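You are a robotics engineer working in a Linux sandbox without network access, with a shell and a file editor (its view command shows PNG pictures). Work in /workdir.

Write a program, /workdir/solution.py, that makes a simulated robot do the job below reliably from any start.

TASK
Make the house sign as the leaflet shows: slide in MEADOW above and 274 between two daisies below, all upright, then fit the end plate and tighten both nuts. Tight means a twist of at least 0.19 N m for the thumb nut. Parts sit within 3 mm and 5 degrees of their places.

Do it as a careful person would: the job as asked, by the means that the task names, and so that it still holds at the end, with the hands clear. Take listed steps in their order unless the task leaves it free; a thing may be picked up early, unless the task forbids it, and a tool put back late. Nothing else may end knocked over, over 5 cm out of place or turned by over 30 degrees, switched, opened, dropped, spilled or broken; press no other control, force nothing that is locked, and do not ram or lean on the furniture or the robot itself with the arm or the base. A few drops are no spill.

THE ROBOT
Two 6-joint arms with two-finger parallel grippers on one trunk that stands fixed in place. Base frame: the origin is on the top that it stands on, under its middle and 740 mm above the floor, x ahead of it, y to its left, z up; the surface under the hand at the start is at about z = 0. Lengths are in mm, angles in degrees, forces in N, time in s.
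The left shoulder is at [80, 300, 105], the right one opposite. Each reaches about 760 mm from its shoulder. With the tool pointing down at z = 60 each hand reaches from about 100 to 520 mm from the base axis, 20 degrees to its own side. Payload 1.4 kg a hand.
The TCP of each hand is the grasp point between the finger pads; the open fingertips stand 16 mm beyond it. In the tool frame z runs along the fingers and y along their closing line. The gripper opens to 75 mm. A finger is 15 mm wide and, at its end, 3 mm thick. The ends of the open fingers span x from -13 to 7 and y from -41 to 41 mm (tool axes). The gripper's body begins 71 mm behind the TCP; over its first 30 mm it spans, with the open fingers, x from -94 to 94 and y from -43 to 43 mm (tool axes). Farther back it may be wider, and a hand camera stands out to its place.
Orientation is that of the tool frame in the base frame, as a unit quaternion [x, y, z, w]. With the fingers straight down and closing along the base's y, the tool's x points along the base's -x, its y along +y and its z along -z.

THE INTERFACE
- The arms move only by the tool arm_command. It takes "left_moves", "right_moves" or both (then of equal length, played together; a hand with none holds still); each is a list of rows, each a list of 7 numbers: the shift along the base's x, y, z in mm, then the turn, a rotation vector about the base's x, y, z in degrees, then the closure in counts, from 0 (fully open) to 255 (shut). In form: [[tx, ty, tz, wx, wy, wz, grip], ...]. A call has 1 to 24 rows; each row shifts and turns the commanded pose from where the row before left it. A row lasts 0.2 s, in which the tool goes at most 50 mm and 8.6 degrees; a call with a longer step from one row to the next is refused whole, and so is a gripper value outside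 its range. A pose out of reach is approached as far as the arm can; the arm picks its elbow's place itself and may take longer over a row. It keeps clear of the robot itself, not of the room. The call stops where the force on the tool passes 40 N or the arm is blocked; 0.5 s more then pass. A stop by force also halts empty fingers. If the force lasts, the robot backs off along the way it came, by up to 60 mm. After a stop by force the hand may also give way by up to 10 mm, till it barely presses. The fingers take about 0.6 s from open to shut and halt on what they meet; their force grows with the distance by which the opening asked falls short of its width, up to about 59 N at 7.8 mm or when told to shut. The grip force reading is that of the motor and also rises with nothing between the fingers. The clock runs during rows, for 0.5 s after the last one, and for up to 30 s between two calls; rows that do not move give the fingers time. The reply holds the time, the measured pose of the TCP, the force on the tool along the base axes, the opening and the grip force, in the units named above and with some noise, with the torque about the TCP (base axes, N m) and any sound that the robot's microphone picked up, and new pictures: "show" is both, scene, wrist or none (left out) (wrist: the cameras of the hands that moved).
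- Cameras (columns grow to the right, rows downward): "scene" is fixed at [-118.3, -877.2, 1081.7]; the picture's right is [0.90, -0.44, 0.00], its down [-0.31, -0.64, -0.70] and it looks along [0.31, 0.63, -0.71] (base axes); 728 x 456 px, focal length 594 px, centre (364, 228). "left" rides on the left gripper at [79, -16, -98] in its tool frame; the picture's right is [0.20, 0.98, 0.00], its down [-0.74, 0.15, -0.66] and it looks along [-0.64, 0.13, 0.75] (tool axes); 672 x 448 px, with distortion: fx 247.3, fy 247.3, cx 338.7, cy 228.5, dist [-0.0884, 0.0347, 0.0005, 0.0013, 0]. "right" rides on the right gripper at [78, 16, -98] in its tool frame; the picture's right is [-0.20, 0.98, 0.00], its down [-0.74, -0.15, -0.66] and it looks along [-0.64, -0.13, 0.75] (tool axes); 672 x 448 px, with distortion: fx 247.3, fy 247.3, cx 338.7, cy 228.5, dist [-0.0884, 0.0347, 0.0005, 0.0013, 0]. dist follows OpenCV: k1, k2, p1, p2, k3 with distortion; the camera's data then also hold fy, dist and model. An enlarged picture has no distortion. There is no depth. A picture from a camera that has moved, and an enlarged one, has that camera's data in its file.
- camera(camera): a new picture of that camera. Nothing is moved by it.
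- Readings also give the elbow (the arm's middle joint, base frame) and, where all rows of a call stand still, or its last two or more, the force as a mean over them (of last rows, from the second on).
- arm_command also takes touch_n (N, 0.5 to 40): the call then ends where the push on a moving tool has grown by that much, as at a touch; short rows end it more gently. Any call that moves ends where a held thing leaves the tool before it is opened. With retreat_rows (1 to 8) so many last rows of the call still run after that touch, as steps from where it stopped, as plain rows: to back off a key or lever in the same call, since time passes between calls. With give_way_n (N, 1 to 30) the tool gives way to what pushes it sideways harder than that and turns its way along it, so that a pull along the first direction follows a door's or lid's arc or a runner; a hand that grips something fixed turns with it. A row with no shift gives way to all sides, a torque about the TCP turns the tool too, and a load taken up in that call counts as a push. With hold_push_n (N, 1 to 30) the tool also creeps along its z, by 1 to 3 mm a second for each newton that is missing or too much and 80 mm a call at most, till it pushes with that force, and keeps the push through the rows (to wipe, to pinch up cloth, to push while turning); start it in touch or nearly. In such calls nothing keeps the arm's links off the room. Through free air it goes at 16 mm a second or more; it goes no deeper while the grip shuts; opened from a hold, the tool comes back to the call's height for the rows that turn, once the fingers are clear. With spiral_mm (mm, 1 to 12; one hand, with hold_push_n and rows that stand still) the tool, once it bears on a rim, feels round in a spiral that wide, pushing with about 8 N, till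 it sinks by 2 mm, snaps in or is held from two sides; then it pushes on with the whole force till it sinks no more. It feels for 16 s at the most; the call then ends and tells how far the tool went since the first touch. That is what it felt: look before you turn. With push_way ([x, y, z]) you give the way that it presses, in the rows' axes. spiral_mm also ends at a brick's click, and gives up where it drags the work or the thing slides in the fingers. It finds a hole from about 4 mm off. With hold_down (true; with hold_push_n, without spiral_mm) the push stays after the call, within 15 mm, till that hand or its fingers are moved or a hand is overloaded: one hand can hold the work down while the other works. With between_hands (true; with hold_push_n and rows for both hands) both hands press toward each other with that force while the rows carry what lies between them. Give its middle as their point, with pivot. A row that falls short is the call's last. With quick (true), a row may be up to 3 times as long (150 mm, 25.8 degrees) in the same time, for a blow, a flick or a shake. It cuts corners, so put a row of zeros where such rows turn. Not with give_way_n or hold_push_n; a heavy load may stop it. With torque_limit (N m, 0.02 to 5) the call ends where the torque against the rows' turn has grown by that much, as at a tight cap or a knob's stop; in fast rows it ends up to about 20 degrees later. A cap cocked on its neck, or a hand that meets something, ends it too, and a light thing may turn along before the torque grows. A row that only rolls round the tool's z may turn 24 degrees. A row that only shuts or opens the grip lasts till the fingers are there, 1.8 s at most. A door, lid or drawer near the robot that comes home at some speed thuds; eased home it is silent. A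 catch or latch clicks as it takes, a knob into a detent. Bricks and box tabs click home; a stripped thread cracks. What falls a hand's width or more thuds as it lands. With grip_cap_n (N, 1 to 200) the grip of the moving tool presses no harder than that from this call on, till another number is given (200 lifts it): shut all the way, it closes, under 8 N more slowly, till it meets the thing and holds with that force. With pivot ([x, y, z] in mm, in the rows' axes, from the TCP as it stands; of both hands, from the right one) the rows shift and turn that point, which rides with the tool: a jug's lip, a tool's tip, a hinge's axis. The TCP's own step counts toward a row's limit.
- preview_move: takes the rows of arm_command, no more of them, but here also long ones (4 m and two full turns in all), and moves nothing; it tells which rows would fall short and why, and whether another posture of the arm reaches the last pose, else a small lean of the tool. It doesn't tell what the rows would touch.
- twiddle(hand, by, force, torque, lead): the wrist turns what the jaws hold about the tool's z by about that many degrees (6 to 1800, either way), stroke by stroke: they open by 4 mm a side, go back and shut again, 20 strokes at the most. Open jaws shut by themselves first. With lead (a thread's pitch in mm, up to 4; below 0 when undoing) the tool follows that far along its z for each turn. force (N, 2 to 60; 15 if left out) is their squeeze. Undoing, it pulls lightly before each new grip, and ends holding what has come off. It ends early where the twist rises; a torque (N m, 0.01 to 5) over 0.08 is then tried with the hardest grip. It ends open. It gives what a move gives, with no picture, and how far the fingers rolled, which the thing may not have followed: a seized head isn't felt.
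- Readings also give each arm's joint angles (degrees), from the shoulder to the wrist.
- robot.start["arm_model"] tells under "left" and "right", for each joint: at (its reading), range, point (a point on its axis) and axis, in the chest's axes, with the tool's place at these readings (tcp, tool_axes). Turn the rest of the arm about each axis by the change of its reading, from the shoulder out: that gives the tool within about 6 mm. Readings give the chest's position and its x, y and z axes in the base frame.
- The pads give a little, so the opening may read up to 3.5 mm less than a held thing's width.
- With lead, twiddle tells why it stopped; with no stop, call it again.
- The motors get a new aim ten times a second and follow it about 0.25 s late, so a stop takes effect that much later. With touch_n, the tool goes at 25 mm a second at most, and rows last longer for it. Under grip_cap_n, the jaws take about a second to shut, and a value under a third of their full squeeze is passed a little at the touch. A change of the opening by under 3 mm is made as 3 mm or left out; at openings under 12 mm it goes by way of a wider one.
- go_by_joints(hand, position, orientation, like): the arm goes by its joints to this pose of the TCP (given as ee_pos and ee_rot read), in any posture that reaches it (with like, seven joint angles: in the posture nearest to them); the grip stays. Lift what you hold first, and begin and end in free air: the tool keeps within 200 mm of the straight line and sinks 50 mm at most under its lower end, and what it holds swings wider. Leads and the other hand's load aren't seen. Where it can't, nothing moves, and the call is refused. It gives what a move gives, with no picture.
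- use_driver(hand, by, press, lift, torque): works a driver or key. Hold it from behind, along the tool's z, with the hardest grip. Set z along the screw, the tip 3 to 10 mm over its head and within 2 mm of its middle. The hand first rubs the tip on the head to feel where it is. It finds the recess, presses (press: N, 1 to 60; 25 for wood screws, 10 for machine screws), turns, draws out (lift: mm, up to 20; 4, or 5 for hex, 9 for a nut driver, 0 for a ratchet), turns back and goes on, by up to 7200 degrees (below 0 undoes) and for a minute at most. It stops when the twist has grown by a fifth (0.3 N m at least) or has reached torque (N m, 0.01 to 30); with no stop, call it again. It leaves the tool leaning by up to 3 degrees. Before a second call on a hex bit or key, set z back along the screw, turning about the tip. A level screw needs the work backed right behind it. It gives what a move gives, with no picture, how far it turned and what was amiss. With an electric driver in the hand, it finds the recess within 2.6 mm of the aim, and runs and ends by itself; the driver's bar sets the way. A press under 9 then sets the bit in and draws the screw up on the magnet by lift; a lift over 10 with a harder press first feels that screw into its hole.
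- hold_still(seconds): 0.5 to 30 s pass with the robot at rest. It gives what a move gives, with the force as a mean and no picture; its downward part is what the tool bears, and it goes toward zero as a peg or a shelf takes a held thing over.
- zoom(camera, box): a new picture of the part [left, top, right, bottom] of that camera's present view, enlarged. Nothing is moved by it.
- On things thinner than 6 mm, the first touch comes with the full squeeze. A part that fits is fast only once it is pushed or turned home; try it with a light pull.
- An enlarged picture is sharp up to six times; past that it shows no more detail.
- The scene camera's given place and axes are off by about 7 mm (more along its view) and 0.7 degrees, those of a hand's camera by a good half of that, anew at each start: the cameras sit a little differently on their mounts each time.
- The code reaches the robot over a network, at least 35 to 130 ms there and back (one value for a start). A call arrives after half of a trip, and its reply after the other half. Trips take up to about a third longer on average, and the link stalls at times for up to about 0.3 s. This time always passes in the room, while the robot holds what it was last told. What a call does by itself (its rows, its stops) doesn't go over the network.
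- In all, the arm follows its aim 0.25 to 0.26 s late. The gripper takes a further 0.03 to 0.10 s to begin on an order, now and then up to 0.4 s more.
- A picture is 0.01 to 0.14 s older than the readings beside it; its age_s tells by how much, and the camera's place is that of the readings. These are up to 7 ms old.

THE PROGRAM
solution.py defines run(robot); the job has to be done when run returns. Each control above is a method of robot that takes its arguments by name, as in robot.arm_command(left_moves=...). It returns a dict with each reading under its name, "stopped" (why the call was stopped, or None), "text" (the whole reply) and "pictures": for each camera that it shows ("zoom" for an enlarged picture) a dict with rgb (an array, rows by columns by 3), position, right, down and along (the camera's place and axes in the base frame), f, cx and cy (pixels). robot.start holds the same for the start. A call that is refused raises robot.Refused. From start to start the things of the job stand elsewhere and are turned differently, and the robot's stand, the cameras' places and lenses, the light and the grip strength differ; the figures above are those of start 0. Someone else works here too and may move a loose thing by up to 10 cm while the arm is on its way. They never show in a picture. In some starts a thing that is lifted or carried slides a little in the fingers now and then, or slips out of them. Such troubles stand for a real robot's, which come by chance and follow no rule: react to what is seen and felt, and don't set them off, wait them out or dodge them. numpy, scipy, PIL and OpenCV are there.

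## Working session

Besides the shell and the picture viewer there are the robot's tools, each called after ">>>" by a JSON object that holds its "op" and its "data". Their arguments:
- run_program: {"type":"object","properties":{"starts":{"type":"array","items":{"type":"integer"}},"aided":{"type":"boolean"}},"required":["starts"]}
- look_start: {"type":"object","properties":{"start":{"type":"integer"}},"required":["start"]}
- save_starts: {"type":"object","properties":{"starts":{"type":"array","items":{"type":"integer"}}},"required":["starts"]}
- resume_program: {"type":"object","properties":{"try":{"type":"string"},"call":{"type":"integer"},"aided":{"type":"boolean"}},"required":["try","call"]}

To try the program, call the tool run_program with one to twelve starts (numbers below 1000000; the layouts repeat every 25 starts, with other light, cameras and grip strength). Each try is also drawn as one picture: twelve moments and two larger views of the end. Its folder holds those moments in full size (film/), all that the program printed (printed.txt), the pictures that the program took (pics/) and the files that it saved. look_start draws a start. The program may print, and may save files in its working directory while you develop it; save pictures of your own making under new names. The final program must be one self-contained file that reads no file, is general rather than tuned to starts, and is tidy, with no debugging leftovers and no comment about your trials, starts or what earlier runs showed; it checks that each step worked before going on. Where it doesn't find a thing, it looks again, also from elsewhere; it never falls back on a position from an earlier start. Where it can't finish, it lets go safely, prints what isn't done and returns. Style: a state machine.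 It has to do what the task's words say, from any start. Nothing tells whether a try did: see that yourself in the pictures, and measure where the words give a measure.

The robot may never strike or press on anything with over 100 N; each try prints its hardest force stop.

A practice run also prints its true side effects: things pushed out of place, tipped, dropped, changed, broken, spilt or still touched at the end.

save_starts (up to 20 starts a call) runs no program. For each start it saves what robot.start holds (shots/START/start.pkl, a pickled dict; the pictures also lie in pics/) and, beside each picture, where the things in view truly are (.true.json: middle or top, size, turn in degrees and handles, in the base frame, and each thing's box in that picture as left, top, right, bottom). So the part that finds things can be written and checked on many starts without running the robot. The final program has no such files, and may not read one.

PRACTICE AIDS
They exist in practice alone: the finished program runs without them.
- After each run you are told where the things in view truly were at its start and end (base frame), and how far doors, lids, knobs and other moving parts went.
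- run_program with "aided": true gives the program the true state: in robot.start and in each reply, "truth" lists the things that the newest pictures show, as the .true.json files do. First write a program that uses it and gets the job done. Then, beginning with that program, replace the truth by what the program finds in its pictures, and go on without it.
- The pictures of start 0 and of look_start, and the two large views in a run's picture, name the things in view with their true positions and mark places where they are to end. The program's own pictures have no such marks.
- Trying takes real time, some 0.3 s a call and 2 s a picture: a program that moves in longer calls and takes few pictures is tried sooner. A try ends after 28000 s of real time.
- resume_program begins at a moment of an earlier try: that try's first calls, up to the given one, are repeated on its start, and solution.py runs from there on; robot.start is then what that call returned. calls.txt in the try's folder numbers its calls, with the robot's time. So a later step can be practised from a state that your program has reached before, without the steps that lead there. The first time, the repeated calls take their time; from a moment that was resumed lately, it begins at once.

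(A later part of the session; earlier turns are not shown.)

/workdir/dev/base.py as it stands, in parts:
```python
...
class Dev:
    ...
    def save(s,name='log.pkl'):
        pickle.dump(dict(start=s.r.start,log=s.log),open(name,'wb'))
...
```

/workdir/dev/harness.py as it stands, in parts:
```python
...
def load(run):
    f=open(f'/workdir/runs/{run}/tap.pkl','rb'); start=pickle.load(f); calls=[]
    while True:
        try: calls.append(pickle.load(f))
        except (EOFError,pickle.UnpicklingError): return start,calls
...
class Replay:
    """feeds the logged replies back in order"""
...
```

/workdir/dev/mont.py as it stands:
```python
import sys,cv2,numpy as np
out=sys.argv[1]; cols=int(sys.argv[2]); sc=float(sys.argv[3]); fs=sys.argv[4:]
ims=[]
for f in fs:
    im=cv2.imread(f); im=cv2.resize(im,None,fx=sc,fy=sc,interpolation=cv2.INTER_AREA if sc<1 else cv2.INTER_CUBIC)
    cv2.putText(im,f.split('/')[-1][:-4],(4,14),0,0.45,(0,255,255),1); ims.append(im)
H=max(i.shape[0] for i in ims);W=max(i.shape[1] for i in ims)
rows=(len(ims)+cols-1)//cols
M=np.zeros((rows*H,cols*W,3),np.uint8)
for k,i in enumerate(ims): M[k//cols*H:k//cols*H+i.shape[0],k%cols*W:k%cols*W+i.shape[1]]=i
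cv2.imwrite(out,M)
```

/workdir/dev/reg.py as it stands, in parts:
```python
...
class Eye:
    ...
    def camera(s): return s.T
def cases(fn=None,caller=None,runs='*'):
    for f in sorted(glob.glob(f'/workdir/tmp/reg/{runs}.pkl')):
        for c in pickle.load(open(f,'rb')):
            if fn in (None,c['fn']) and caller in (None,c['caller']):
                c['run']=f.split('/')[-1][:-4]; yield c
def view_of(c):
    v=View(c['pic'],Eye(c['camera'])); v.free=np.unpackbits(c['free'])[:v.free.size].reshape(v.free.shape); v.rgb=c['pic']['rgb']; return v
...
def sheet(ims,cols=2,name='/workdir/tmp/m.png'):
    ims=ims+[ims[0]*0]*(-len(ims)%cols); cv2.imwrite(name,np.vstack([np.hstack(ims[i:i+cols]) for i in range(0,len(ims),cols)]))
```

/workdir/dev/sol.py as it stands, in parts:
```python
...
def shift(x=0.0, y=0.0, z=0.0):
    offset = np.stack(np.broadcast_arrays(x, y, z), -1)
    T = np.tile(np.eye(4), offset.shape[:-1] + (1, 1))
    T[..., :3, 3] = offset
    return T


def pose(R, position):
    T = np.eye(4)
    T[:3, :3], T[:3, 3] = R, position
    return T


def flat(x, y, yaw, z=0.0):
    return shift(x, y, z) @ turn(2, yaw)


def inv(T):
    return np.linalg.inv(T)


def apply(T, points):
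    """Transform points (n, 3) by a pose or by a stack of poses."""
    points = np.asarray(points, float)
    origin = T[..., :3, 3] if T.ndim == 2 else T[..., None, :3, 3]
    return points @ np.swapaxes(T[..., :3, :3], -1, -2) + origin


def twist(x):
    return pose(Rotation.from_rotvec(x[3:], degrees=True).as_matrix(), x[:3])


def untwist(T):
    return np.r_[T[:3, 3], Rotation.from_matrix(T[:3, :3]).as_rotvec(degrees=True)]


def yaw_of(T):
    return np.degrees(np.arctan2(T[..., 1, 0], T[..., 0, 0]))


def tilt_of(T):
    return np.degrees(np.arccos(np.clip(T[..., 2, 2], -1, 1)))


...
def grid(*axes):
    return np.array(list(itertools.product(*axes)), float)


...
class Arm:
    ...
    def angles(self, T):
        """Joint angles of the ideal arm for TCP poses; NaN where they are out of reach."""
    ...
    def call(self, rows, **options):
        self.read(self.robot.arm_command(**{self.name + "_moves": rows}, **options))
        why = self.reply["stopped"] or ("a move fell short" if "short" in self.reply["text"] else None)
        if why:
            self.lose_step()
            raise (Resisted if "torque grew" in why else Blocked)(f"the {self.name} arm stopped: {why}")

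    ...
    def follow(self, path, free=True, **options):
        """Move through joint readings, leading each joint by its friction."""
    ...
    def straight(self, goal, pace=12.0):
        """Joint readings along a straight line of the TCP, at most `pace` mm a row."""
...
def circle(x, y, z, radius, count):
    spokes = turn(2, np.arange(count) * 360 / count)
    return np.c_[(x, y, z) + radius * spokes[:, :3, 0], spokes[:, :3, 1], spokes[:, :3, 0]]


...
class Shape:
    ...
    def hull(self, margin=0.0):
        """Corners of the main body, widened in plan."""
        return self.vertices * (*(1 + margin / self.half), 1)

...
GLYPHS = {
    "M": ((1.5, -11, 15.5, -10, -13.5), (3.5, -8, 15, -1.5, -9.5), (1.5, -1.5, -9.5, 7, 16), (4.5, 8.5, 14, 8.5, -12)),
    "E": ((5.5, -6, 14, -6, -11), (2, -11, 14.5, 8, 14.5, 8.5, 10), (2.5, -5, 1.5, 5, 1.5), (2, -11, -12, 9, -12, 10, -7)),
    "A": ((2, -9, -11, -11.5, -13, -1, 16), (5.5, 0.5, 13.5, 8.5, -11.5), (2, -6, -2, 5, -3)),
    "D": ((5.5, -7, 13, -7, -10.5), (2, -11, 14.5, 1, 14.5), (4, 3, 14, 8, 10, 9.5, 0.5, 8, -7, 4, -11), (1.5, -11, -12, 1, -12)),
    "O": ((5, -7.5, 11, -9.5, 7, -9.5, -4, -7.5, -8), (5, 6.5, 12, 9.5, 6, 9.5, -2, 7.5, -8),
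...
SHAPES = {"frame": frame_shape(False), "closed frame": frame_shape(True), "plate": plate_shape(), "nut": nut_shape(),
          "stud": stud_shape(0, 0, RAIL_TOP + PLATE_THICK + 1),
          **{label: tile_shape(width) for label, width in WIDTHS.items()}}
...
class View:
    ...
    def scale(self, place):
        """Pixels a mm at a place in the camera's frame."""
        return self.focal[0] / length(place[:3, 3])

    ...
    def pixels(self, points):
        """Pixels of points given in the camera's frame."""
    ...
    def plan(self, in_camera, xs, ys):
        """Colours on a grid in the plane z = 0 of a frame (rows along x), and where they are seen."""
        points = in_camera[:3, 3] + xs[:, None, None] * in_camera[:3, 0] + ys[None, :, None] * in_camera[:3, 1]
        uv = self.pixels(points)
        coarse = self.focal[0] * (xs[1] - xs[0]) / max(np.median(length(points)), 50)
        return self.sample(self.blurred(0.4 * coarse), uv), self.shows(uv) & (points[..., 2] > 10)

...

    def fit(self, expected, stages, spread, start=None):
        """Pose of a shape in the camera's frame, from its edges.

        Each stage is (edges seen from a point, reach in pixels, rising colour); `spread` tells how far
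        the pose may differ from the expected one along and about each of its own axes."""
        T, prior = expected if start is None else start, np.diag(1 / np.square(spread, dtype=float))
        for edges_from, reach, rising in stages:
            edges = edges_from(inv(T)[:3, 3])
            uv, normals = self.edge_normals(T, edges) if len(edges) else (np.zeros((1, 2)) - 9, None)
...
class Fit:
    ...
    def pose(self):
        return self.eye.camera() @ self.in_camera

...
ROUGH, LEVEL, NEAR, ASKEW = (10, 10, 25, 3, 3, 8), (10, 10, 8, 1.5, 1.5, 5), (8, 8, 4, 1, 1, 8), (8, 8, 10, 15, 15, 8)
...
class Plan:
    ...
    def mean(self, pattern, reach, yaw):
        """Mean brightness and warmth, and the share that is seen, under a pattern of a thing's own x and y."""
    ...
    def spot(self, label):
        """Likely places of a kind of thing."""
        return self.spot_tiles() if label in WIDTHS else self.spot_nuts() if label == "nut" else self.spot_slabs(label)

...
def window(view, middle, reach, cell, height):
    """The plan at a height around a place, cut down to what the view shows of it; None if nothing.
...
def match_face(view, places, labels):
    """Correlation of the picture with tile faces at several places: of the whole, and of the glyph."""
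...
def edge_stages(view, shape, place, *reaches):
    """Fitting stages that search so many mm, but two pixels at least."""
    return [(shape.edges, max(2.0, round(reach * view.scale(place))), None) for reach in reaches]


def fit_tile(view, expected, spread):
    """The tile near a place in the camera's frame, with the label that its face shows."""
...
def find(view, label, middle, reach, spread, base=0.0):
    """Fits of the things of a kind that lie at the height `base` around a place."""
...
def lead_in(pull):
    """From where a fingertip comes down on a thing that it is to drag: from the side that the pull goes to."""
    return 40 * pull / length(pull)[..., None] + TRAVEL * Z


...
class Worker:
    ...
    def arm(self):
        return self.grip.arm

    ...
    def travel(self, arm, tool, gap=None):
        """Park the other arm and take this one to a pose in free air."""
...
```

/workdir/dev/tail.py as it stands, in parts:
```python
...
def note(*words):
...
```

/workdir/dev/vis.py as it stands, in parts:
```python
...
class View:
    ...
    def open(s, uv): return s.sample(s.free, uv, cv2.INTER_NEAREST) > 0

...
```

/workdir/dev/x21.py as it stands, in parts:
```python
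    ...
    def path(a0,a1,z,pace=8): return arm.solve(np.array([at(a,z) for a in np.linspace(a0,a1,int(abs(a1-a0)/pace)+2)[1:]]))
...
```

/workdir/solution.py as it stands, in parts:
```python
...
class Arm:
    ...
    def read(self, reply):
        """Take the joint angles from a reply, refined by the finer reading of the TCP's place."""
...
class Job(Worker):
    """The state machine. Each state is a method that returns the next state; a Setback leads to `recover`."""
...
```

```bash
cd /workdir; grep -n "SETBACK\|^-- \|around" runs/035_start29/log.txt | sed -n '/65[0-9] /,$p' | head -90; ls runs/035_start29; ls runs/035_start29/dbg | sed -n '100,130p' | tr '\n' ' '
```

```text
500:-- advance nut #652 1020s
501:-- choose nut #652 1020s
503:-- approach nut #652 1022s
506:-- grasp nut #654 1025s
509:-- carry nut #659 1029s
511:SETBACK the left arm stopped: stopped in row 1 (left hand): the held thing left the tool; the commanded pose is now the measured one
512:-- recover nut #660 1031s
513:-- choose nut #662 1032s
514:-- search nut #662 1032s
515:around v108
516:around v109
517:around v110
518:around v111
519:around v112
520:around v113
521:around v114
522:around v115
523:around v116
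524:around v117
525:around v118
526:around v119
527:around v120
528:around v121
529:around v122
530:around v123
531:around v124
532:around v125
533:around v126
534:around v127
535:around v128
536:around v129
537:around v130
538:around v131
539:around v132
540:around v133
541:around v134
542:around v135
543:around v136
544:around v137
545:around v138 0.83/81 0.72/71 nut [614.6 361.5  -2.8] nut [596.3 283.7   5.9]
546:around v139 0.72/71 0.71/70 nut [616.6 264.1  13.7] nut [593.2 355.3  15. ]
547:around v140
548:around v141
549:around v142
550:around v143
551:around v144
552:around v145
553:around v146
554:around v147
555:around v148
556:around v149
557:around v150
558:around v151
559:around v152
560:around v153
561:around v154
562:around v155
563:around v156
564:around v157
565:around v158
566:around v159
567:around v160
568:around v161
569:around v162
570:around v163
571:around v164
572:around v165
573:around v166
574:around v167
575:around v168
576:around v169
577:around v170
578:around v171
579:around v172
580:around v173
581:around v174
582:around v175
583:around v176
584:around v177
585:around v178
586:around v179
587:around v180
588:around v181
589:around v182
590:around v183
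591:around v184
592:around v185
593:around v186
594:around v187
595:around v188 0.90/89 0.73/72 nut [602.9 126.5  -2.2] nut [573.1 106.2  -4.4]
calls.txt
dbg
film
film.png
log.txt
pics
printed.txt
solution.py
state_554.pkl
state_574.pkl
state_58.pkl
state_652.pkl
tap.pkl
tap.txt
v1000_around.jpg v1001_around.jpg v1002_around.jpg v1003_around.jpg v1004_around.jpg v1005_around.jpg v1006_around.jpg v1007_around.jpg v1008_around.jpg v1009_around.jpg v100_stud.jpg v1010_around.jpg v1011_around.jpg v1012_around.jpg v1013_measure.jpg v1014_around.jpg v1015_around.jpg v1016_measure.jpg v1017_around.jpg v1018_around.jpg v1019_around.jpg v101_frame.jpg v1020_around.jpg v1021_around.jpg v1022_around.jpg v1023_around.jpg v1024_around.jpg v1025_around.jpg v1026_around.jpg v1027_around.jpg v1028_around.jpg 
```

```bash
cd /workdir; cat dev/dump.py dev/reg.py dev/harness.py; cat build.py
```

```text
"""replay a run with its own solution and dump the inputs of the close-range fits"""
import sys,os,pickle,json; sys.path.insert(0,'/workdir/dev')
import numpy as np, harness, types
run=sys.argv[1]; os.makedirs('/tmp/rp',exist_ok=True); os.chdir('/tmp/rp')
m=types.ModuleType('rp'); sys.modules['rp']=m; exec(open(f'/workdir/runs/{run}/solution.py').read(),m.__dict__)
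m.DEV={}; m._save=lambda s:None; m.note=lambda *a:None; out=[]; R=harness.Replay(run)
LIMIT=int(sys.argv[2]) if len(sys.argv)>2 else 10**9
def wrap(name):
    f=getattr(m,name)
    def g(view,*a,**k):
        r=f(view,*a,**k); caller=sys._getframe(1).f_code.co_name
        if caller in ('measure_frame','set_nut','inspect','measure_hold','approach'):
            out.append(dict(fn=name,caller=caller,call=R.count,pic=dict(rgb=view.rgb,f=view.focal[0],cx=view.centre[0]+.5,cy=view.centre[1]+.5),free=np.packbits(view.free),camera=view.camera,args=a,kw=k,res=r and (r.in_camera,r.share,r.count)))
        if R.count>=LIMIT and caller=='measure_frame': raise SystemExit('limit')
        return r
    setattr(m,name,g)
for n in ('fit_slab','fit_stud','fit_known','fit_held'): wrap(n)
try: m.run(R)
except SystemExit as e: print(e)
pickle.dump(out,open(f'/workdir/tmp/reg/{run}.pkl','wb')); print(run,len(out))
import sys,pickle,glob; sys.path.insert(0,'/workdir/dev')
from sol import *
import sol
np.set_printoptions(precision=1,suppress=True,linewidth=200)
class Eye:
    def __init__(s,T): s.T=T
    def camera(s): return s.T
def cases(fn=None,caller=None,runs='*'):
    for f in sorted(glob.glob(f'/workdir/tmp/reg/{runs}.pkl')):
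        for c in pickle.load(open(f,'rb')):
            if fn in (None,c['fn']) and caller in (None,c['caller']):
                c['run']=f.split('/')[-1][:-4]; yield c
def view_of(c):
    v=View(c['pic'],Eye(c['camera'])); v.free=np.unpackbits(c['free'])[:v.free.size].reshape(v.free.shape); v.rgb=c['pic']['rgb']; return v
def draw(v,fits,scale=1.2):
    im=cv2.resize(v.rgb[:,:,::-1],None,fx=scale,fy=scale,interpolation=cv2.INTER_CUBIC)
    for f in fits:
        if f and f.detail:
            for p,g in zip(v.pixels(apply(f.in_camera,f.detail[0][:,:3])),f.detail[2]): cv2.circle(im,tuple(int(x) for x in ((p+.5)*scale-.5)*8),7,(0,255,0) if g else (0,0,255),-1,cv2.LINE_AA,3)
    return im
def sheet(ims,cols=2,name='/workdir/tmp/m.png'):
    ims=ims+[ims[0]*0]*(-len(ims)%cols); cv2.imwrite(name,np.vstack([np.hstack(ims[i:i+cols]) for i in range(0,len(ims),cols)]))
"""development only: logs all calls and replies"""
import pickle, time, traceback, numpy as np
class Tap:
    def __init__(s, robot):
        s._r=robot; s.start=robot.start; s.Refused=robot.Refused; s.f=open('tap.pkl','wb'); s.count=0
        pickle.dump(dict(robot.start),s.f); s.txt=open('tap.txt','w'); s.truth=robot.start.get('truth')
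    def __getattr__(s,name):
        def call(**kw):
            t=time.time()
            try: r=getattr(s._r,name)(**kw)
            except s._r.Refused as e:
                pickle.dump((name,kw,('refused',str(e))),s.f); s.txt.write(f'{s.count} {name} REFUSED {e}\n'); s.count+=1; raise
            s.count+=1; pickle.dump((name,kw,dict(r)),s.f); s.f.flush()
            if r.get('truth'): s.truth=r['truth']
            k={a:(b if 'moves' not in a else len(b)) for a,b in kw.items()}
            extra=[l for l in r['text'].split('\n') if not l.startswith(('left_','right_','chest','time_s'))]
            s.txt.write(f"{s.count} {name} {k} t={r.get('time_s')} real={time.time()-t:.1f} stop={r.get('stopped')} {' | '.join(extra)[:400]}\n"); s.txt.flush()
            return r
        return call
def load(run):
    f=open(f'/workdir/runs/{run}/tap.pkl','rb'); start=pickle.load(f); calls=[]
    while True:
        try: calls.append(pickle.load(f))
        except (EOFError,pickle.UnpicklingError): return start,calls
class Refused(Exception): pass
class Replay:
    """feeds the logged replies back in order"""
    Refused=Refused
    def __init__(s,run): s.start,s.calls=load(run); s.count=0; s.truth=s.start.get('truth')
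    def __getattr__(s,name):
        def call(**kw):
            if s.count>=len(s.calls): raise SystemExit('end of log')
            n,k,r=s.calls[s.count]; s.count+=1
            if n!=name: raise SystemExit(f'diverged at {s.count}: {name} vs {n}')
            if isinstance(r,tuple): raise Refused(r[1])
            if r.get('truth'): s.truth=r['truth']
            return r
        return call
"""build.py [extra.py]  -> solution.py from src/*.py (+ a development tail)"""
import glob,sys,re
text=''.join(open(f).read() for f in sorted(glob.glob('/workdir/src/*.py')))
open('/workdir/dev/sol.py','w').write(text+'\n\ndef note(*words):\n    pass\n')
if not sys.argv[1:]:
    text=''.join(l for l in text.splitlines(True) if not l.lstrip().startswith('note(') and not l.rstrip().endswith('# dev'))
if sys.argv[1:]!=['lib']: open('/workdir/solution.py','w').write(text+''.join('\n\n'+open(f).read() for f in sys.argv[1:]))
```

```bash
cd /workdir/dev; python mont.py ../tmp/m.png 4 0.4 ../runs/035_start29/dbg/v1{08,09,10,11,12,13,14,15,16,17,18,19}_around.jpg; sed -n 500,514p ../runs/035_start29/log.txt; sed -n 655,664p ../runs/035_start29/tap.txt | cut -c1-300
```

```text
-- advance nut #652 1020s
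-- choose nut #652 1020s
grip left 24.50 0 1.15 [491.1 155.2   0. ]
-- approach nut #652 1022s
measure v107 0.90/86 0.90/87
at [-0.1 -0.5  1.1  0.   0.  -0. ]
-- grasp nut #654 1025s
lowered [-0.4  1.4 -0.5] 0.17 [0.3, -0.1, 0.7]
gap 23.20 24.50
-- carry nut #659 1029s
to True [131.  -67.4  38. ] 180.00
SETBACK the left arm stopped: stopped in row 1 (left hand): the held thing left the tool; the commanded pose is now the measured one
-- recover nut #660 1031s
-- choose nut #662 1032s
-- search nut #662 1032s
655 arm_command {'left_moves': 4} t=1041.2 real=0.8 stop=None left joints allow a turn about the tool's z of: [60.0, -180.0]
656 arm_command {'left_moves': 3} t=1042.5 real=0.7 stop=None left joints allow a turn about the tool's z of: [60.0, -180.0]
657 arm_command {'left_moves': 3} t=1043.7 real=0.6 stop=None left joints allow a turn about the tool's z of: [60.0, -180.0]
658 arm_command {'left_moves': 1} t=1044.7 real=0.7 stop=None left joints allow a turn about the tool's z of: [60.0, -180.0]
659 arm_command {'left_moves': 5} t=1046.4 real=1.3 stop=None left joints allow a turn about the tool's z of: [60.0, -20.0]
660 arm_command {'left_moves': 12} t=1047.6 real=0.7 stop=stopped in row 1 (left hand): the held thing left the tool; the commanded pose is now the measured one left joints allow a turn about the tool's z of: [60.0, -20.0] | stopped in row 1 (left hand): the held thing left the tool; the commanded p
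661 arm_command {'left_moves': 1} t=1048.5 real=0.4 stop=None left joints allow a turn about the tool's z of: [60.0, -20.0]
662 arm_command {'right_moves': 1} t=1049.7 real=0.7 stop=None right joints allow a turn about the tool's z of: [120.0, -120.0]
663 go_by_joints {'hand': 'left', 'position': [491.6, 148.3, 75.4], 'orientation': [0.6414, 0.7669, 0.0087, 0.02]} t=1050.6 real=0.4 stop=None 
664 arm_command {'left_moves': 24} t=1056.1 real=2.4 stop=None left joints allow a turn about the tool's z of: [30.0, -10.0]
```

View /workdir/tmp/m.png

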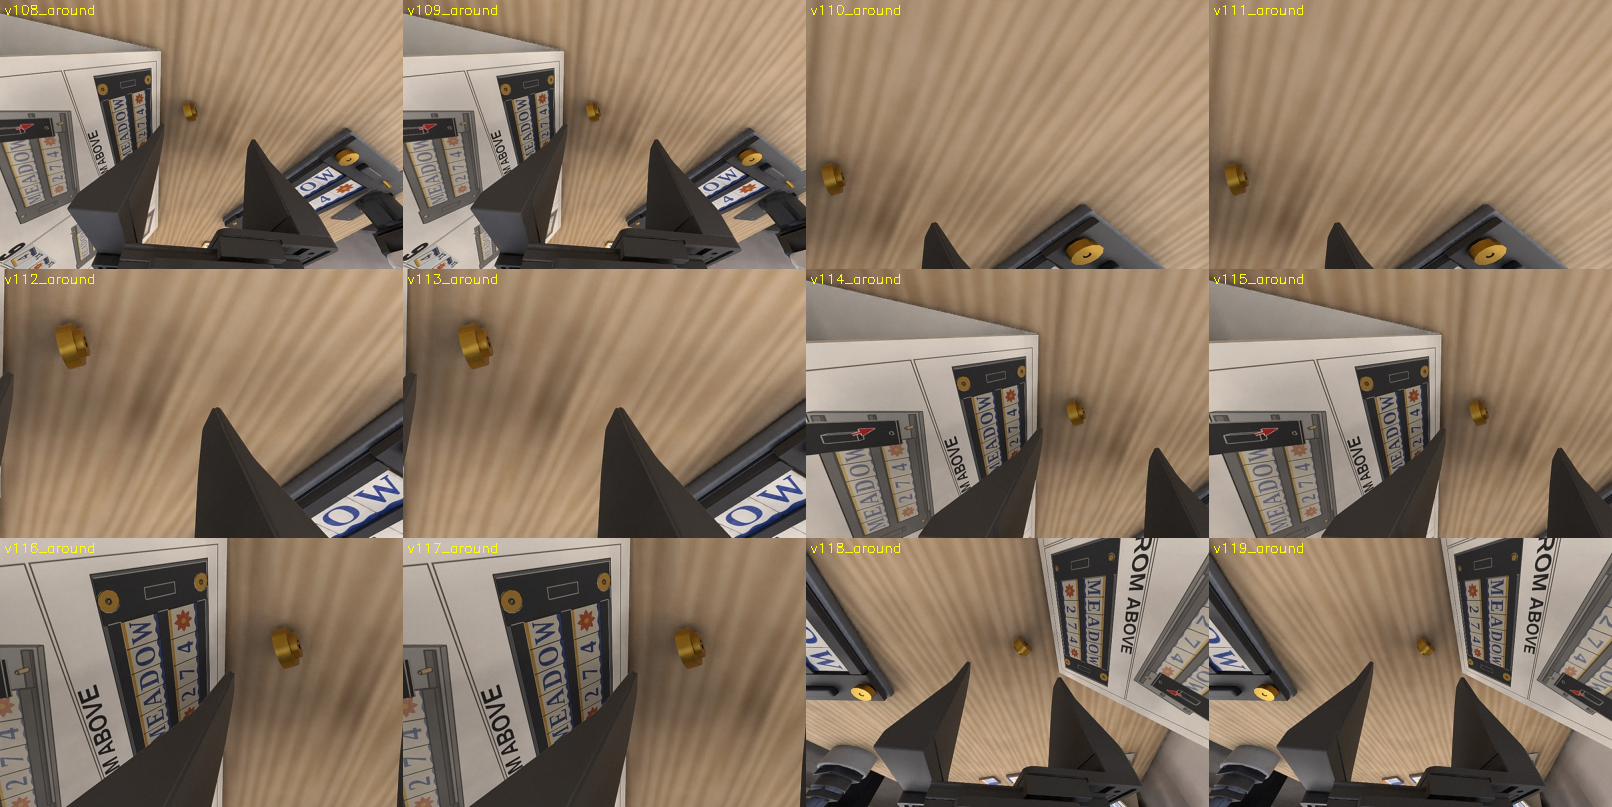

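```bash
cd /workdir; grep -n "^-- choose 7" runs/035_start62/log.txt | head -3; awk '/-- choose 7/{f=1} f' runs/035_start62/log.txt | head -50; cd dev; python mont.py ../tmp/m.png 2 0.7 ../runs/035_start62/dbg/v070* ../runs/035_start62/dbg/v071*; cat h28.py; cat h22.py | head -30
```

```text
325:-- choose 7 #410 632s
337:-- choose 7 #415 646s
347:-- choose 7 #417 654s
-- choose 7 #410 632s
grip left 55.00 -30 inf [ 725.6 -306.2    0. ]
touch left 0 inf 165.80 23.49 -110.17 [-12.6  12.2] 46.20
touch left 75.00 inf 165.80 23.49 -110.17 [-12.6  12.2] 46.20
touch right 0 inf 165.80 23.49 -110.17 [-12.6  12.2] 46.20
touch right 75.00 8.52 6.26 46.74 -106.20 [ 12.9 -16.7] 18.76
-- approach 7 #410 639s
measure v070 1.00/142
at [-1.9 -6.5  2.6  0.   0.  -0.3]
-- drag 7 #415 646s
SETBACK a pose is beyond the right arm's reach
-- recover 7 #415 646s
-- choose 7 #415 646s
grip left 55.00 -30 inf [ 728.1 -304.9    0. ]
touch left 0 inf 165.66 23.49 -110.17 [-12.6  12.2] 46.20
touch left 75.00 inf 165.66 23.49 -110.17 [-12.6  12.2] 46.20
touch right 0 inf 165.66 23.49 -110.17 [-12.6  12.2] 46.20
touch right 75.00 10.16 5.47 47.19 -106.08 [  7.  -12.7] 18.28
-- approach 7 #415 650s
measure v071 None
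SETBACK the 7 tile is not seen where it was
-- recover 7 #417 654s
-- choose 7 #417 654s
-- search 7 #417 654s
around v072
around v073
around v074
around v075
around v076
around v077
around v078
around v079
around v080
around v081
around v082
around v083
around v084
around v085
around v086
around v087
around v088
around v089
around v090
around v091
around v092
around v093
around v094
around v095
around v096
around v097
from h22 import *
sol.note=print
mark=w.all('7')[0]
g,pull=p.choose_drag(mark); arm=g.arm; T=mark.pose@g.hold; print(pull)
for L in [shift(*s*lead_in(pull)) for s in (1,.6,.3,0)]+[shift(*s*pull) for s in (.1,.25,.5,1)]+[shift(z=-9),shift(z=46)@shift(*pull)]:
    q=arm.solve(L@T)
    if np.isnan(q).any(): print('nan',arm.angles(inv(arm.footing())@L@T)); continue
    links=arm.links(q); H=hand_points(g.gap); hand=apply(links[-1],H); limbs=np.concatenate([apply(links[k],b) for k,b in LINK_BULK.items()],-2)
    print(L[:3,3],q,np.array([p.effort(arm,L@T,g.gap,0),room.collision(hand),room.collision(limbs),room.intrusion(hand),true_depth(hand),true_depth(limbs)]))
arm.q=p.parks[arm]; path=p.way(arm,arm.solve(shift(*lead_in(pull))@T),g.gap,NO_LOAD); links=arm.links(path)
print(true_depth(apply(links[-1],H))); print(true_depth(np.concatenate([apply(links[k],b) for k,b in LINK_BULK.items()],-2)))
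from rv import *
room,marks,errors,start=pickle.load(open('/tmp/l12.pkl','rb'))
job=Job(R(start)); w=job.world; p=job.planner; w.room=room; w.marks=[Mark(l,T) for l,T in marks]
for a,e in zip(w.arms,errors): a.error=e; p.parks[a]=lookout(a,10*a.side)
def true_depth(P):
    L=apply(inv(flat(433,-348,179)),P)
    h=np.clip((L[...,1]+96.5)*1.98,-999,265)
    return np.where(np.abs(L[...,0])<215,(h-P[...,2])*0.45,-99).max(-1)
if __name__=='__main__':
  mark=w.all('7')[0]; shape=SHAPES['7']; arm=w.arms[1]
  headings, leans, rolls = grid(range(0, 360, 5), range(10, 76, 5), range(-180, 180, 15)).T
  spots = apply(turn(2, headings), [(8 - shape.half.min(), 0, 0)])[:, 0]
  holds = shift(*spots[:, :2].T, 8) @ upright(headings, leans) @ turn(2, rolls) @ shift(-2, 0, -TIP)
  tools=mark.pose@holds; q=arm.solve(tools); ok=~np.isnan(q[:,0]); print(ok.sum())
  q,tools,headings,leans,rolls=q[ok],tools[ok],headings[ok],leans[ok],rolls[ok]
  links=arm.links(q); hand=apply(links[-1],hand_points(0)); limbs=np.concatenate([apply(links[k],b) for k,b in LINK_BULK.items()],-2)
  low=apply(tools,HAND_BULK)[...,2].min(1); td=np.maximum(true_depth(hand),true_depth(limbs)); col=room.collision(np.concatenate([hand,limbs],-2))
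  eff=p.effort(arm,tools,0); hz=p.hazard(arm,q,0)
  for i in [i for i in np.argsort(td) if low[i]>5][:25]: print(int(wrap(headings[i]+yaw_of(mark.pose))),leans[i],rolls[i],q[i],f'low {low[i]:.0f} true {td[i]:.0f} {true_depth(hand[i]):.0f} col {col[i]:.0f} intr {room.intrusion(hand[i]):.0f} hz {hz[i]:.1f} eff {eff[i]:.1f}')
```

View /workdir/tmp/m.png

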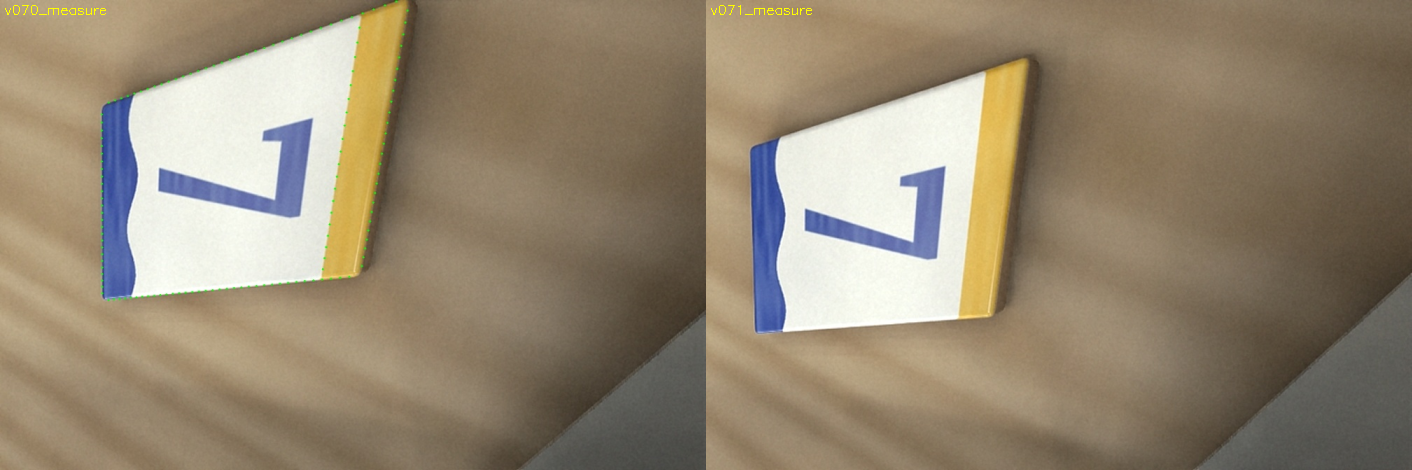

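```bash
cd /workdir/dev; cat > cp.py <<'E'
"""cp.py RUN LIMIT CALL... : replay a run with its own solution; checkpoints at choose() on these calls; dump fit/find inputs"""
import sys,os,pickle,json; sys.path.insert(0,'/workdir/dev')
import numpy as np, harness, types
run=sys.argv[1]; d=f'/tmp/rp_{run}'; os.makedirs(d,exist_ok=True); os.chdir(d)
m=types.ModuleType('rp'); sys.modules['rp']=m; exec(open(f'/workdir/runs/{run}/solution.py').read(),m.__dict__)
m.DEV={}; save=m._save; m._save=lambda s:None; m.note=lambda *a:None; out=[]; R=harness.Replay(run)
LIMIT=int(sys.argv[2]); AT=[int(a) for a in sys.argv[3:]]
def wrap(name):
    f=getattr(m,name)
    def g(view,*a,**k):
        r=f(view,*a,**k); caller=sys._getframe(1).f_code.co_name
        if caller in ('measure_frame','set_nut','inspect','measure_hold','approach','look_around'):
            out.append(dict(fn=name,caller=caller,call=R.count,pic=dict(rgb=view.rgb,f=view.focal[0],cx=view.centre[0]+.5,cy=view.centre[1]+.5),free=np.packbits(view.free),camera=view.camera,args=a,kw=k,res=None if name=='find' else r and (r.in_camera,r.share,r.count)))
        if R.count>LIMIT: raise SystemExit('limit')
        return r
    setattr(m,name,g)
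for n in ('fit_slab','fit_stud','fit_known','fit_held','find'): wrap(n)
ch=m.Job.choose
def choose(self):
    if R.count in AT: save(self)
    return ch(self)
m.Job.choose=choose
try: m.run(R)
except SystemExit as e: print(e)
pickle.dump(out,open(f'/workdir/tmp/reg/{run}.pkl','wb')); print(run,len(out),os.listdir(d))
E
(time python cp.py 035_start62 450 410) > /tmp/cp62.txt 2>&1 &
(time python cp.py 035_start29 900 662) > /tmp/cp29.txt 2>&1 &
wait; cat /tmp/cp62.txt /tmp/cp29.txt
```

```text
limit
035_start62 109 ['log.txt', 'state_410.pkl']

real	2m34.975s
user	1m56.953s
sys	0m1.623s
limit
035_start29 436 ['log.txt', 'state_662.pkl']

real	3m17.828s
user	2m35.015s
sys	0m2.070s
```

```bash
cd /workdir/dev; cp /tmp/rp_035_start62/state_410.pkl ../runs/035_start62/; cp /tmp/rp_035_start29/state_662.pkl ../runs/035_start29/; cat > k1.py <<'E'
from reg import *
cs=[c for c in cases(None,'approach','035_start62') if c['call']>405]
for c in cs:
    v=view_of(c); print(c['fn'],c['call'],c['res'] and c['res'][1:], v.camera[:3,3])
    if c['fn']=='fit_known':
        label,T,spread=c['args']; place=inv(v.camera)@T
        print('expected',v.pixels(apply(place,SHAPES['7'].hull())), v.scale(place))
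        labels=list(GLYPHS); ray=place[:3,3]+8*place[:3,2]; p=place
        for step in (1.5,1,.4):
            nudges = step * grid((-3, 0, 3), (-3, 0, 3), (-7, 0, 7), (-0.045, 0, 0.045))
            places = shift(*(nudges[:, 3:] * ray).T) @ p @ flat(*nudges[:, :3].T)
            whole = match_face(v, places, labels)[0]; at,which=np.unravel_index(whole.argmax(),whole.shape); p=places[at]; print(step,'%.2f'%whole.max(),labels[which],nudges[at])
        f=v.fit(place, edge_stages(v, SHAPES[labels[which]], p, 2, 1.5, 1, 1), spread, p); print(f.share,f.count,untwist(inv(place)@f.in_camera))
        for s in (ROUGH,ASKEW):
            f=fit_tile(v,place,s); print(f and (f.share,untwist(inv(place)@f.in_camera)))
    else:
        label,middle,reach,spread,base=c['args']; plan=window(v,middle,reach,3.0,base+8); print(plan.seen.shape,plan.seen.mean(),[ (T[:2,3],yaw_of(T)) for T in plan.spot(label)],middle)
E
python k1.py
```

```text
fit_known 415 (np.float64(1.0), np.int64(142)) [ 678.2 -325.5  162.6]
expected [[141.3 102.7]
 [125.6 101.7]
 [446.6   0.7]
 [439.1  -5.6]
 [137.1 285.9]
 [123.2 290.6]
 [392.  261.5]
 [383.6 266.8]] 3.201998629070164
1.5 0.75 7 [ 0.  -4.5  0.   0. ]
1 0.93 7 [-3. -3.  0.  0.]
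0.4 0.95 7 [ 1.2  0.   0.  -0. ]
1.0 142 [-1.9 -6.5  2.6 -0.1  0.1 -0.3]
(np.float64(1.0), array([-1.9, -6.5,  2.6, -0.1,  0.1, -0.3]))
(np.float64(1.0), array([-1.9, -6.5,  2.6, -0.2,  0.1, -0.3]))
fit_known 417 None [ 673.4 -331.9  184.2]
expected [[170.8 148.3]
 [156.4 148.2]
 [447.5  71.6]
 [438.5  68.6]
 [161.1 312.7]
 [147.9 316.8]
 [397.4 296.8]
 [388.  301.7]] 2.8997897857249897
1.5 0.41 daisy [  4.5   4.5 -10.5   0.1]
1 0.46 daisy [0. 3. 0. 0.]
0.4 0.48 daisy [ 0.  -1.2 -2.8  0. ]
0.07042253521126761 10 [ 0.5  7.6 -1.4  0.   0.  -4.8]
None
None
find 417 None [ 673.4 -331.9  184.2]
(49, 39) 0.7760334903192047 [(array([ 781.6, -314.4]), np.float64(150.0)), (array([ 757.6, -281.4]), np.float64(90.0)), (array([ 793.6, -266.4]), np.float64(14.999999999999998)), (array([ 682.6, -287.4]), np.float64(-105.0))] [ 728.1 -304.9]
```

```bash
cd /workdir/dev; cat > k1.py <<'E'
from reg import *
cs=[c for c in cases('find','approach','035_start62') if c['call']>405]
c=cs[-1]; v=view_of(c); label,middle,reach,spread,base=c['args']
for reach in (reach,120):
    plan=window(v,middle,reach,3.0,base+8); print(reach,plan.xs[[0,-1]],plan.ys[[0,-1]],[ (T[:2,3],yaw_of(T)) for T in plan.spot(label)])
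    print([(f.label,f.share,untwist(f.pose)) for f in find(v,label,middle,reach,spread)])
for u in ((42,141),(309,54),(48,317),(274,302)):
    r=v.camera[:3,:3]@np.r_[(np.array(u)-v.centre)/v.focal,1]; o=v.camera[:3,3]; print(o+r*(8-o[2])/r[2])
c=[c for c in cases('fit_known','approach','035_start62') if c['call']>405][0]
print(untwist(c['camera']@c['res'][0]))
im=np.clip(plan.colour*[60,100,0]+[-180,128,0],0,255).astype(np.uint8)*plan.seen[...,None]
cv2.imwrite('../tmp/m.png',cv2.resize(im,None,fx=6,fy=6,interpolation=0))
E
python k1.py; sed -n 410,420p ../runs/035_start62/tap.txt | cut -c1-200; python - <<'E'
import harness,numpy as np
s,c=harness.load('035_start62')
for n,k,r in c[409:418]:
    if isinstance(r,dict) and 'right_ee_pos' in r: print(n,r['right_ee_pos'],r['right_joint angles'],r['right_wrist_force'])
E
ls ../runs/035_start62/film
```

```text
72.5 [655.6 799.6] [-347.4 -233.4] [(array([ 781.6, -314.4]), np.float64(150.0)), (array([ 757.6, -281.4]), np.float64(90.0)), (array([ 793.6, -266.4]), np.float64(14.999999999999998)), (array([ 682.6, -287.4]), np.float64(-105.0))]
[]
120 [641.1 827.1] [-346.9 -205.9] [(array([ 773.1, -307.9]), np.float64(135.0)), (array([ 755.1, -280.9]), np.float64(90.0)), (array([ 680.1, -283.9]), np.float64(-90.00000000000001))]
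[]
[ 798.5 -304.9    8. ]
[ 737.1 -334.4    8. ]
[ 775.4 -260.3    8. ]
[ 715.1 -289.8    8. ]
[ 732.3 -305.1    2.6   -0.2   -0.1  116.2]
410 zoom {'camera': 'left', 'box': [270, 88, 499, 241]} t=None real=0.6 stop=None 2.79 times; it has an f, cx and cy of its own
411 arm_command {'left_moves': 9} t=597.8 real=2.5 stop=None left joints allow a turn about the tool's z of: [120.0, -120.0]
412 arm_command {'right_moves': 24} t=603.3 real=2.5 stop=None right joints allow a turn about the tool's z of: [0.0, -10.0]
413 arm_command {'right_moves': 1} t=604.2 real=0.4 stop=None right joints allow a turn about the tool's z of: [0.0, -10.0]
414 arm_command {'right_moves': 1} t=605.2 real=0.5 stop=None right joints allow a turn about the tool's z of: [0.0, -10.0]
415 zoom {'camera': 'right', 'box': [386, 0, 672, 190]} t=None real=0.5 stop=None 2.21 times; it has an f, cx and cy of its own
416 arm_command {'right_moves': 3} t=610.3 real=2.3 stop=None right joints allow a turn about the tool's z of: [10.0, -10.0]
417 zoom {'camera': 'right', 'box': [395, 0, 672, 184]} t=None real=0.5 stop=None 2.28 times; it has an f, cx and cy of its own
418 arm_command {'right_moves': 24} t=616.1 real=2.5 stop=None right joints allow a turn about the tool's z of: [100.0, -140.0]
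419 zoom {'camera': 'right', 'box': [34, 0, 638, 403]} t=None real=0.6 stop=None 1.06 times; it has an f, cx and cy of its own
420 zoom {'camera': 'right', 'box': [0, 0, 383, 255]} t=None real=0.7 stop=None 1.66 times; it has an f, cx and cy of its own
arm_command [334.9, -254.1, 212.5] [9.6, 4.7, 0.0, 78.5, 86.2, 90.2, -0.1] [-1.3, -0.4, -0.8]
arm_command [740.8, -233.9, 77.8] [9.4, 68.9, 0.0, 23.9, 44.5, 91.1, -101.2] [4.7, 1.1, 0.5]
arm_command [742.5, -237.1, 82.3] [9.1, 68.8, 0.0, 23.4, 44.4, 91.1, -101.1] [1.2, 0.7, 0.2]
arm_command [739.6, -237.5, 74.4] [9.1, 68.1, 0.0, 26.0, 43.6, 91.1, -101.1] [-0.3, -0.4, -0.3]
arm_command [741.2, -244.0, 99.8] [8.6, 62.1, 0.0, 34.5, 37.3, 91.3, -101.5] [-5.3, -0.1, -2.2]
arm_command [541.1, -143.3, 58.9] [20.4, 31.2, 0.0, 84.2, 30.1, 101.9, 18.9] [1.9, 0.3, -0.2]
00_0s.png
01_25s.png
02_100s.png
03_126s.png
04_163s.png
05_228s.png
06_286s.png
07_401s.png
08_495s.png
09_616s.png
10_853s.png
11_941s.png
```

```bash
cd /workdir/dev; cat > k1.py <<'E'
from reg import *
cs=[c for c in cases('fit_known','approach','035_start62') if c['call']>405]
ims=[]
for c in cs:
    v=view_of(c); print(v.rgb.shape,v.focal,v.centre,untwist(v.camera))
    im=v.rgb[:,:,::-1].copy()
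    for p in v.pixels(apply(inv(v.camera)@c['args'][1],SHAPES['7'].hull())): cv2.circle(im,tuple(int(x) for x in p),3,(0,0,255),-1)
    ims.append(im)
sheet(ims)
obj=np.array([(-21,-27.5,8),(-21,27.5,8),(21,-27.5,8),(21,27.5,8)],float)
K=np.array([[v.focal[0],0,v.centre[0]],[0,v.focal[0],v.centre[1]],[0,0,1]])
ok,r,t=cv2.solvePnP(obj,np.array(((42,141),(309,54),(48,317),(274,302)),float),K,None,flags=cv2.SOLVEPNP_IPPE)
T=pose(cv2.Rodrigues(r)[0],t[:,0]); print(untwist(v.camera@T),tilt_of(v.camera@T),v.pixels(apply(T,obj)))
E
python k1.py
```

```text
(448, 672, 3) [545.9 545.9] [-97.9 532.8] [ 678.2 -325.5  162.6  -32.7  128.    48.8]
(448, 672, 3) [562.8 562.8] [-121.5  549.5] [ 673.4 -331.9  184.2  -33.2  124.8   47.2]
[ 742.2 -303.    44.3  -36.4  135.3   65. ] 124.44143999118863 [[ 48.8 151.6]
 [ 22.7 342.5]
 [229.  146.7]
 [216.5 351.3]]
```

View /workdir/tmp/m.png

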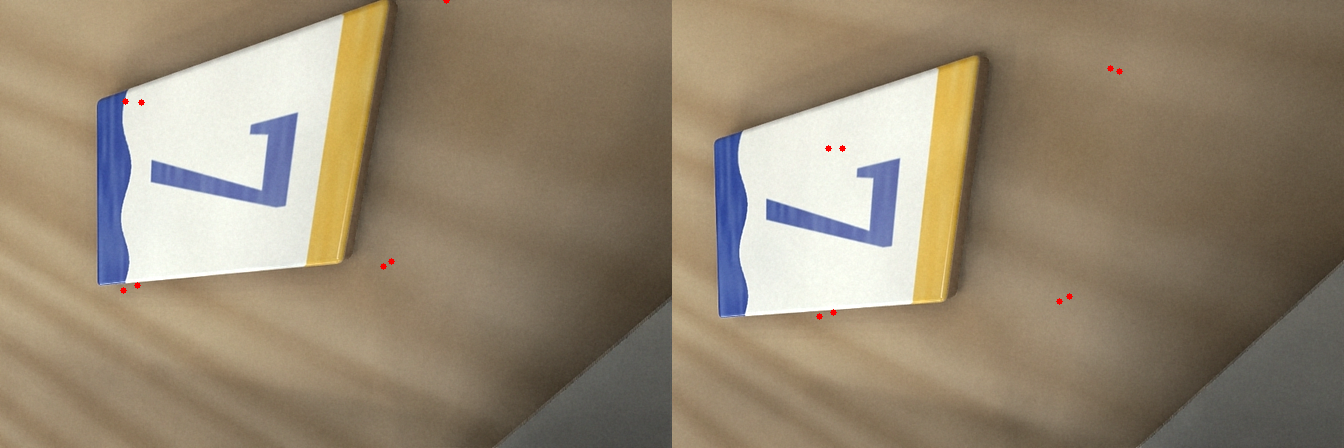

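```bash
cd /workdir/dev; cat >> k1.py <<'E'
from scipy.optimize import least_squares
P0=inv(v.camera)@c['args'][1]; uv=np.array(((42,141),(309,54),(48,317),(274,302)),float)
s=least_squares(lambda x:(v.pixels(apply(P0@twist(x),obj))-uv).ravel(),np.zeros(6)); print(s.x,s.fun)
f=fit_tile(v,P0@twist(s.x),ASKEW); print(f and (f.share,untwist(f.pose),tilt_of(f.pose)))
T1=cs[0]['camera']@cs[0]['res'][0]
print('camera implied',untwist(T1@inv(f.in_camera)),'vs',untwist(v.camera),'diff',untwist(inv(v.camera)@T1@inv(f.in_camera)))
E
python k1.py | tail -3;  python - <<'E'
import harness,numpy as np
s,c=harness.load('035_start62')
for i in (414,416):
    n,k,r=c[i]; p=r['pictures']['zoom']; print({a:b for a,b in p.items() if a!='rgb'})
n,k,r=c[415]; print(k, r['text'])
E
```

```text
[ -5.  -14.2  28.9  -3.2   1.7  -0.4] [ 0.4 -1.1 -0.7  0.3 -0.2  0.9  0.6 -0.1]
(np.float64(1.0), array([ 743.2, -303.1,   29.8,   -3.4,   -3. ,  116.1]), np.float64(3.7988436833331622))
camera implied [ 672.3 -332.1  161.4  -32.6  128.4   48.2] vs [ 673.4 -331.9  184.2  -33.2  124.8   47.2] diff [17.9 -8.2 11.5 -0.2  2.9  2.2]
{'position': array([ 685.9, -324.6,  147.9]), 'right': array([-0.7315, -0.1059, -0.6735]), 'down': array([-0.5425,  0.6887,  0.481 ]), 'along': array([ 0.413 ,  0.7172, -0.5613]), 'f': 545.9, 'cx': -97.4, 'cy': 533.3, 'age_s': 0.07}
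{'position': array([ 681.4, -331.4,  166.7]), 'right': array([-0.6948, -0.1011, -0.712 ]), 'down': array([-0.5629,  0.6926,  0.4509]), 'along': array([ 0.4476,  0.7142, -0.5382]), 'f': 562.8, 'cx': -121.0, 'cy': 550.0, 'age_s': 0.075}
{'right_moves': [[-0.9, -5.8, 2.7, 0.1, -0.7, -1.0, 0], [-0.3, -2.2, 2.6, 0.0, -0.4, -0.1, 0], [-0.1, -0.8, 1.1, 0.1, -0.2, 0.0, 0]]} time_s: 610.3
left_ee_pos: [336.9, 347.6, 213.0]
left_ee_rot: [-0.084, 0.992, 0.011, 0.096]
left_wrist_force: [1.2, -0.4, 0.9]
left_moment: [0.0, -0.01, 0.02]
left_finger_gap: 0.0
left_grasp_force: 40.8
left_joint angles: [-9.6, 4.8, 0.0, 78.3, 85.8, 90.3, 0.1]
left_elbow: [100.9, 307.0, 368.1]
right_ee_pos: [741.2, -244.0, 99.8]
right_ee_rot: [0.752, -0.531, 0.291, -0.261]
right_wrist_force: [-5.3, -0.1, -2.2]
right_moment: [0.02, -0.03, 0.04]
right_finger_gap: 74.8
right_grasp_force: 0.1
right_joint angles: [8.6, 62.1, 0.0, 34.5, 37.3, 91.3, -101.5]
right_elbow: [309.8, -262.0, 227.7]
right joints allow a turn about the tool's z of: [10.0, -10.0]
chest position: [-0.1, -0.1, 104.8]
chest axes: [[1.0, 0.0, 0.0], [0.0, 1.0, 0.0], [0.0, 0.0, 1.0]]
```

```bash
cd /workdir; cat > dev/x40.py <<'E'
def experiment(job):
    job.choose(); arm = job.arm
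    above = shift(*lead_in(job.pull)) @ job.mark.pose @ job.grip.hold
    job.travel(arm, above, job.grip.gap)
    for back in (0, 4, 8, 14, 22, 35):
        if back: arm.follow(arm.straight(shift(-back) @ above))
        note('back', back, arm.angles(arm.command))
        for k in range(7):
            arm.call([[0]*6+[arm.closure]]*(1+k%3))
            note(arm.q, arm.reply['right_ee_pos'], arm.reply['right_wrist_force'])
        for k in range(3):
            r=job.robot.zoom(camera='right',box=[300,0,672,240]); note('cam',r['pictures']['zoom']['position'])
E
echo '{"state":"035_start62/state_410.pkl"}' > dev/cfg.json; python build.py dev/tail.py dev/x40.py
```

```text
(no output)
```

>>> {"op": "resume_program", "data": {"try": "035_start62", "call": 410}}

```text
start 62: the program crashed; ended at 606 s after 5 calls; force stops 0; side effects: none; picture: runs/036_start62/film.png
truly, at the start (base frame, mm): slate sign frame middle [401.0, 136.0, 19.0], turned 84.0 degrees; letter m tile middle [213.0, 79.0, 4.0], turned 95.0 degrees; letter e tile middle [632.0, 69.0, 4.0], turned -33.0 degrees; letter a tile middle [633.0, -87.0, 4.0], turned 91.0 degrees; letter d tile middle [352.0, -97.0, 4.0], turned 130.0 degrees; letter o tile middle [742.0, 140.0, 4.0], turned -119.0 degrees; letter w tile middle [128.0, -47.0, 4.0], turned 152.0 degrees; daisy tile middle [757.0, 14.0, 4.0], turned -79.0 degrees; number two tile middle [79.0, 110.0, 4.0], turned 56.0 degrees; number seven tile middle [722.0, -302.0, 4.0], turned 116.0 degrees; number four tile middle [138.0, -210.0, 4.0], turned 65.0 degrees; daisy tile middle [218.0, -20.0, 4.0], turned 147.0 degrees; end plate middle [390.0, -192.0, 10.0], turned -89.0 degrees; thumb nut middle [543.0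, -172.0, 7.0], turned -128.0 degrees; thumb nut middle [263.0, -190.0, 7.0], turned 142.0 degrees; leaflet middle [433.0, -350.0, 133.0], turned 179.0 degrees
truly, at the end (base frame, mm): slate sign frame middle [401.0, 136.0, 19.0], turned 84.0 degrees; letter m tile middle [359.0, 51.0, 18.0], turned 84.0 degrees; letter e tile middle [363.0, 86.0, 18.0], turned 84.0 degrees; letter a tile middle [366.0, 121.0, 18.0], turned 84.0 degrees; letter d tile middle [370.0, 155.0, 18.0], turned 84.0 degrees; letter o tile middle [373.0, 190.0, 18.0], turned 84.0 degrees; letter w tile middle [377.0, 225.0, 18.0], turned 84.0 degrees; daisy tile middle [757.0, 14.0, 4.0], turned -79.0 degrees; number two tile middle [442.0, 204.0, 18.0], turned 84.0 degrees; number seven tile middle [722.0, -302.0, 4.0], turned 116.0 degrees; number four tile middle [138.0, -210.0, 4.0], turned 65.0 degrees; daisy tile middle [437.0, 162.0, 18.0], turned 84.0 degrees; end plate middle [390.0, -192.0, 10.0], turned -89.0 degrees; thumb nut middle [543.0, -172.0, 7.0], turned -128.0 degrees; thumb nut middle [263.0, -190.0, 7.0], turned 142.0 degrees; number five tile middle [730.0, -69.0, 4.0], turned 176.0 degrees
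Traceback (most recent call last):
  File "solution.py", line 2374, in run
    experiment(job) if "experiment" in globals() else job.run(job.choose)
    ~~~~~~~~~~^^^^^
  File "solution.py", line 2388, in experiment
    note(arm.q, arm.reply['right_ee_pos'], arm.reply['right_wrist_force'])
    ~~~~^^^^^^^^^^^^^^^^^^^^^^^^^^^^^^^^^^^^^^^^^^^^^^^^^^^^^^^^^^^^^^^^^^
  File "solution.py", line 2336, in note
    if words[0]=='--': out.append(f'#{_log[1].count} {time.time()-_t0:.0f}s')
       ^^^^^^^^^^^^^^
ValueError: The truth value of an array with more than one element is ambiguous. Use a.any() or a.all()
```

```bash
cd /workdir; sed -i "s/note(arm.q, arm.reply/note('q', arm.q, arm.reply/" dev/x40.py; python build.py dev/tail.py dev/x40.py
```

```text
(no output)
```

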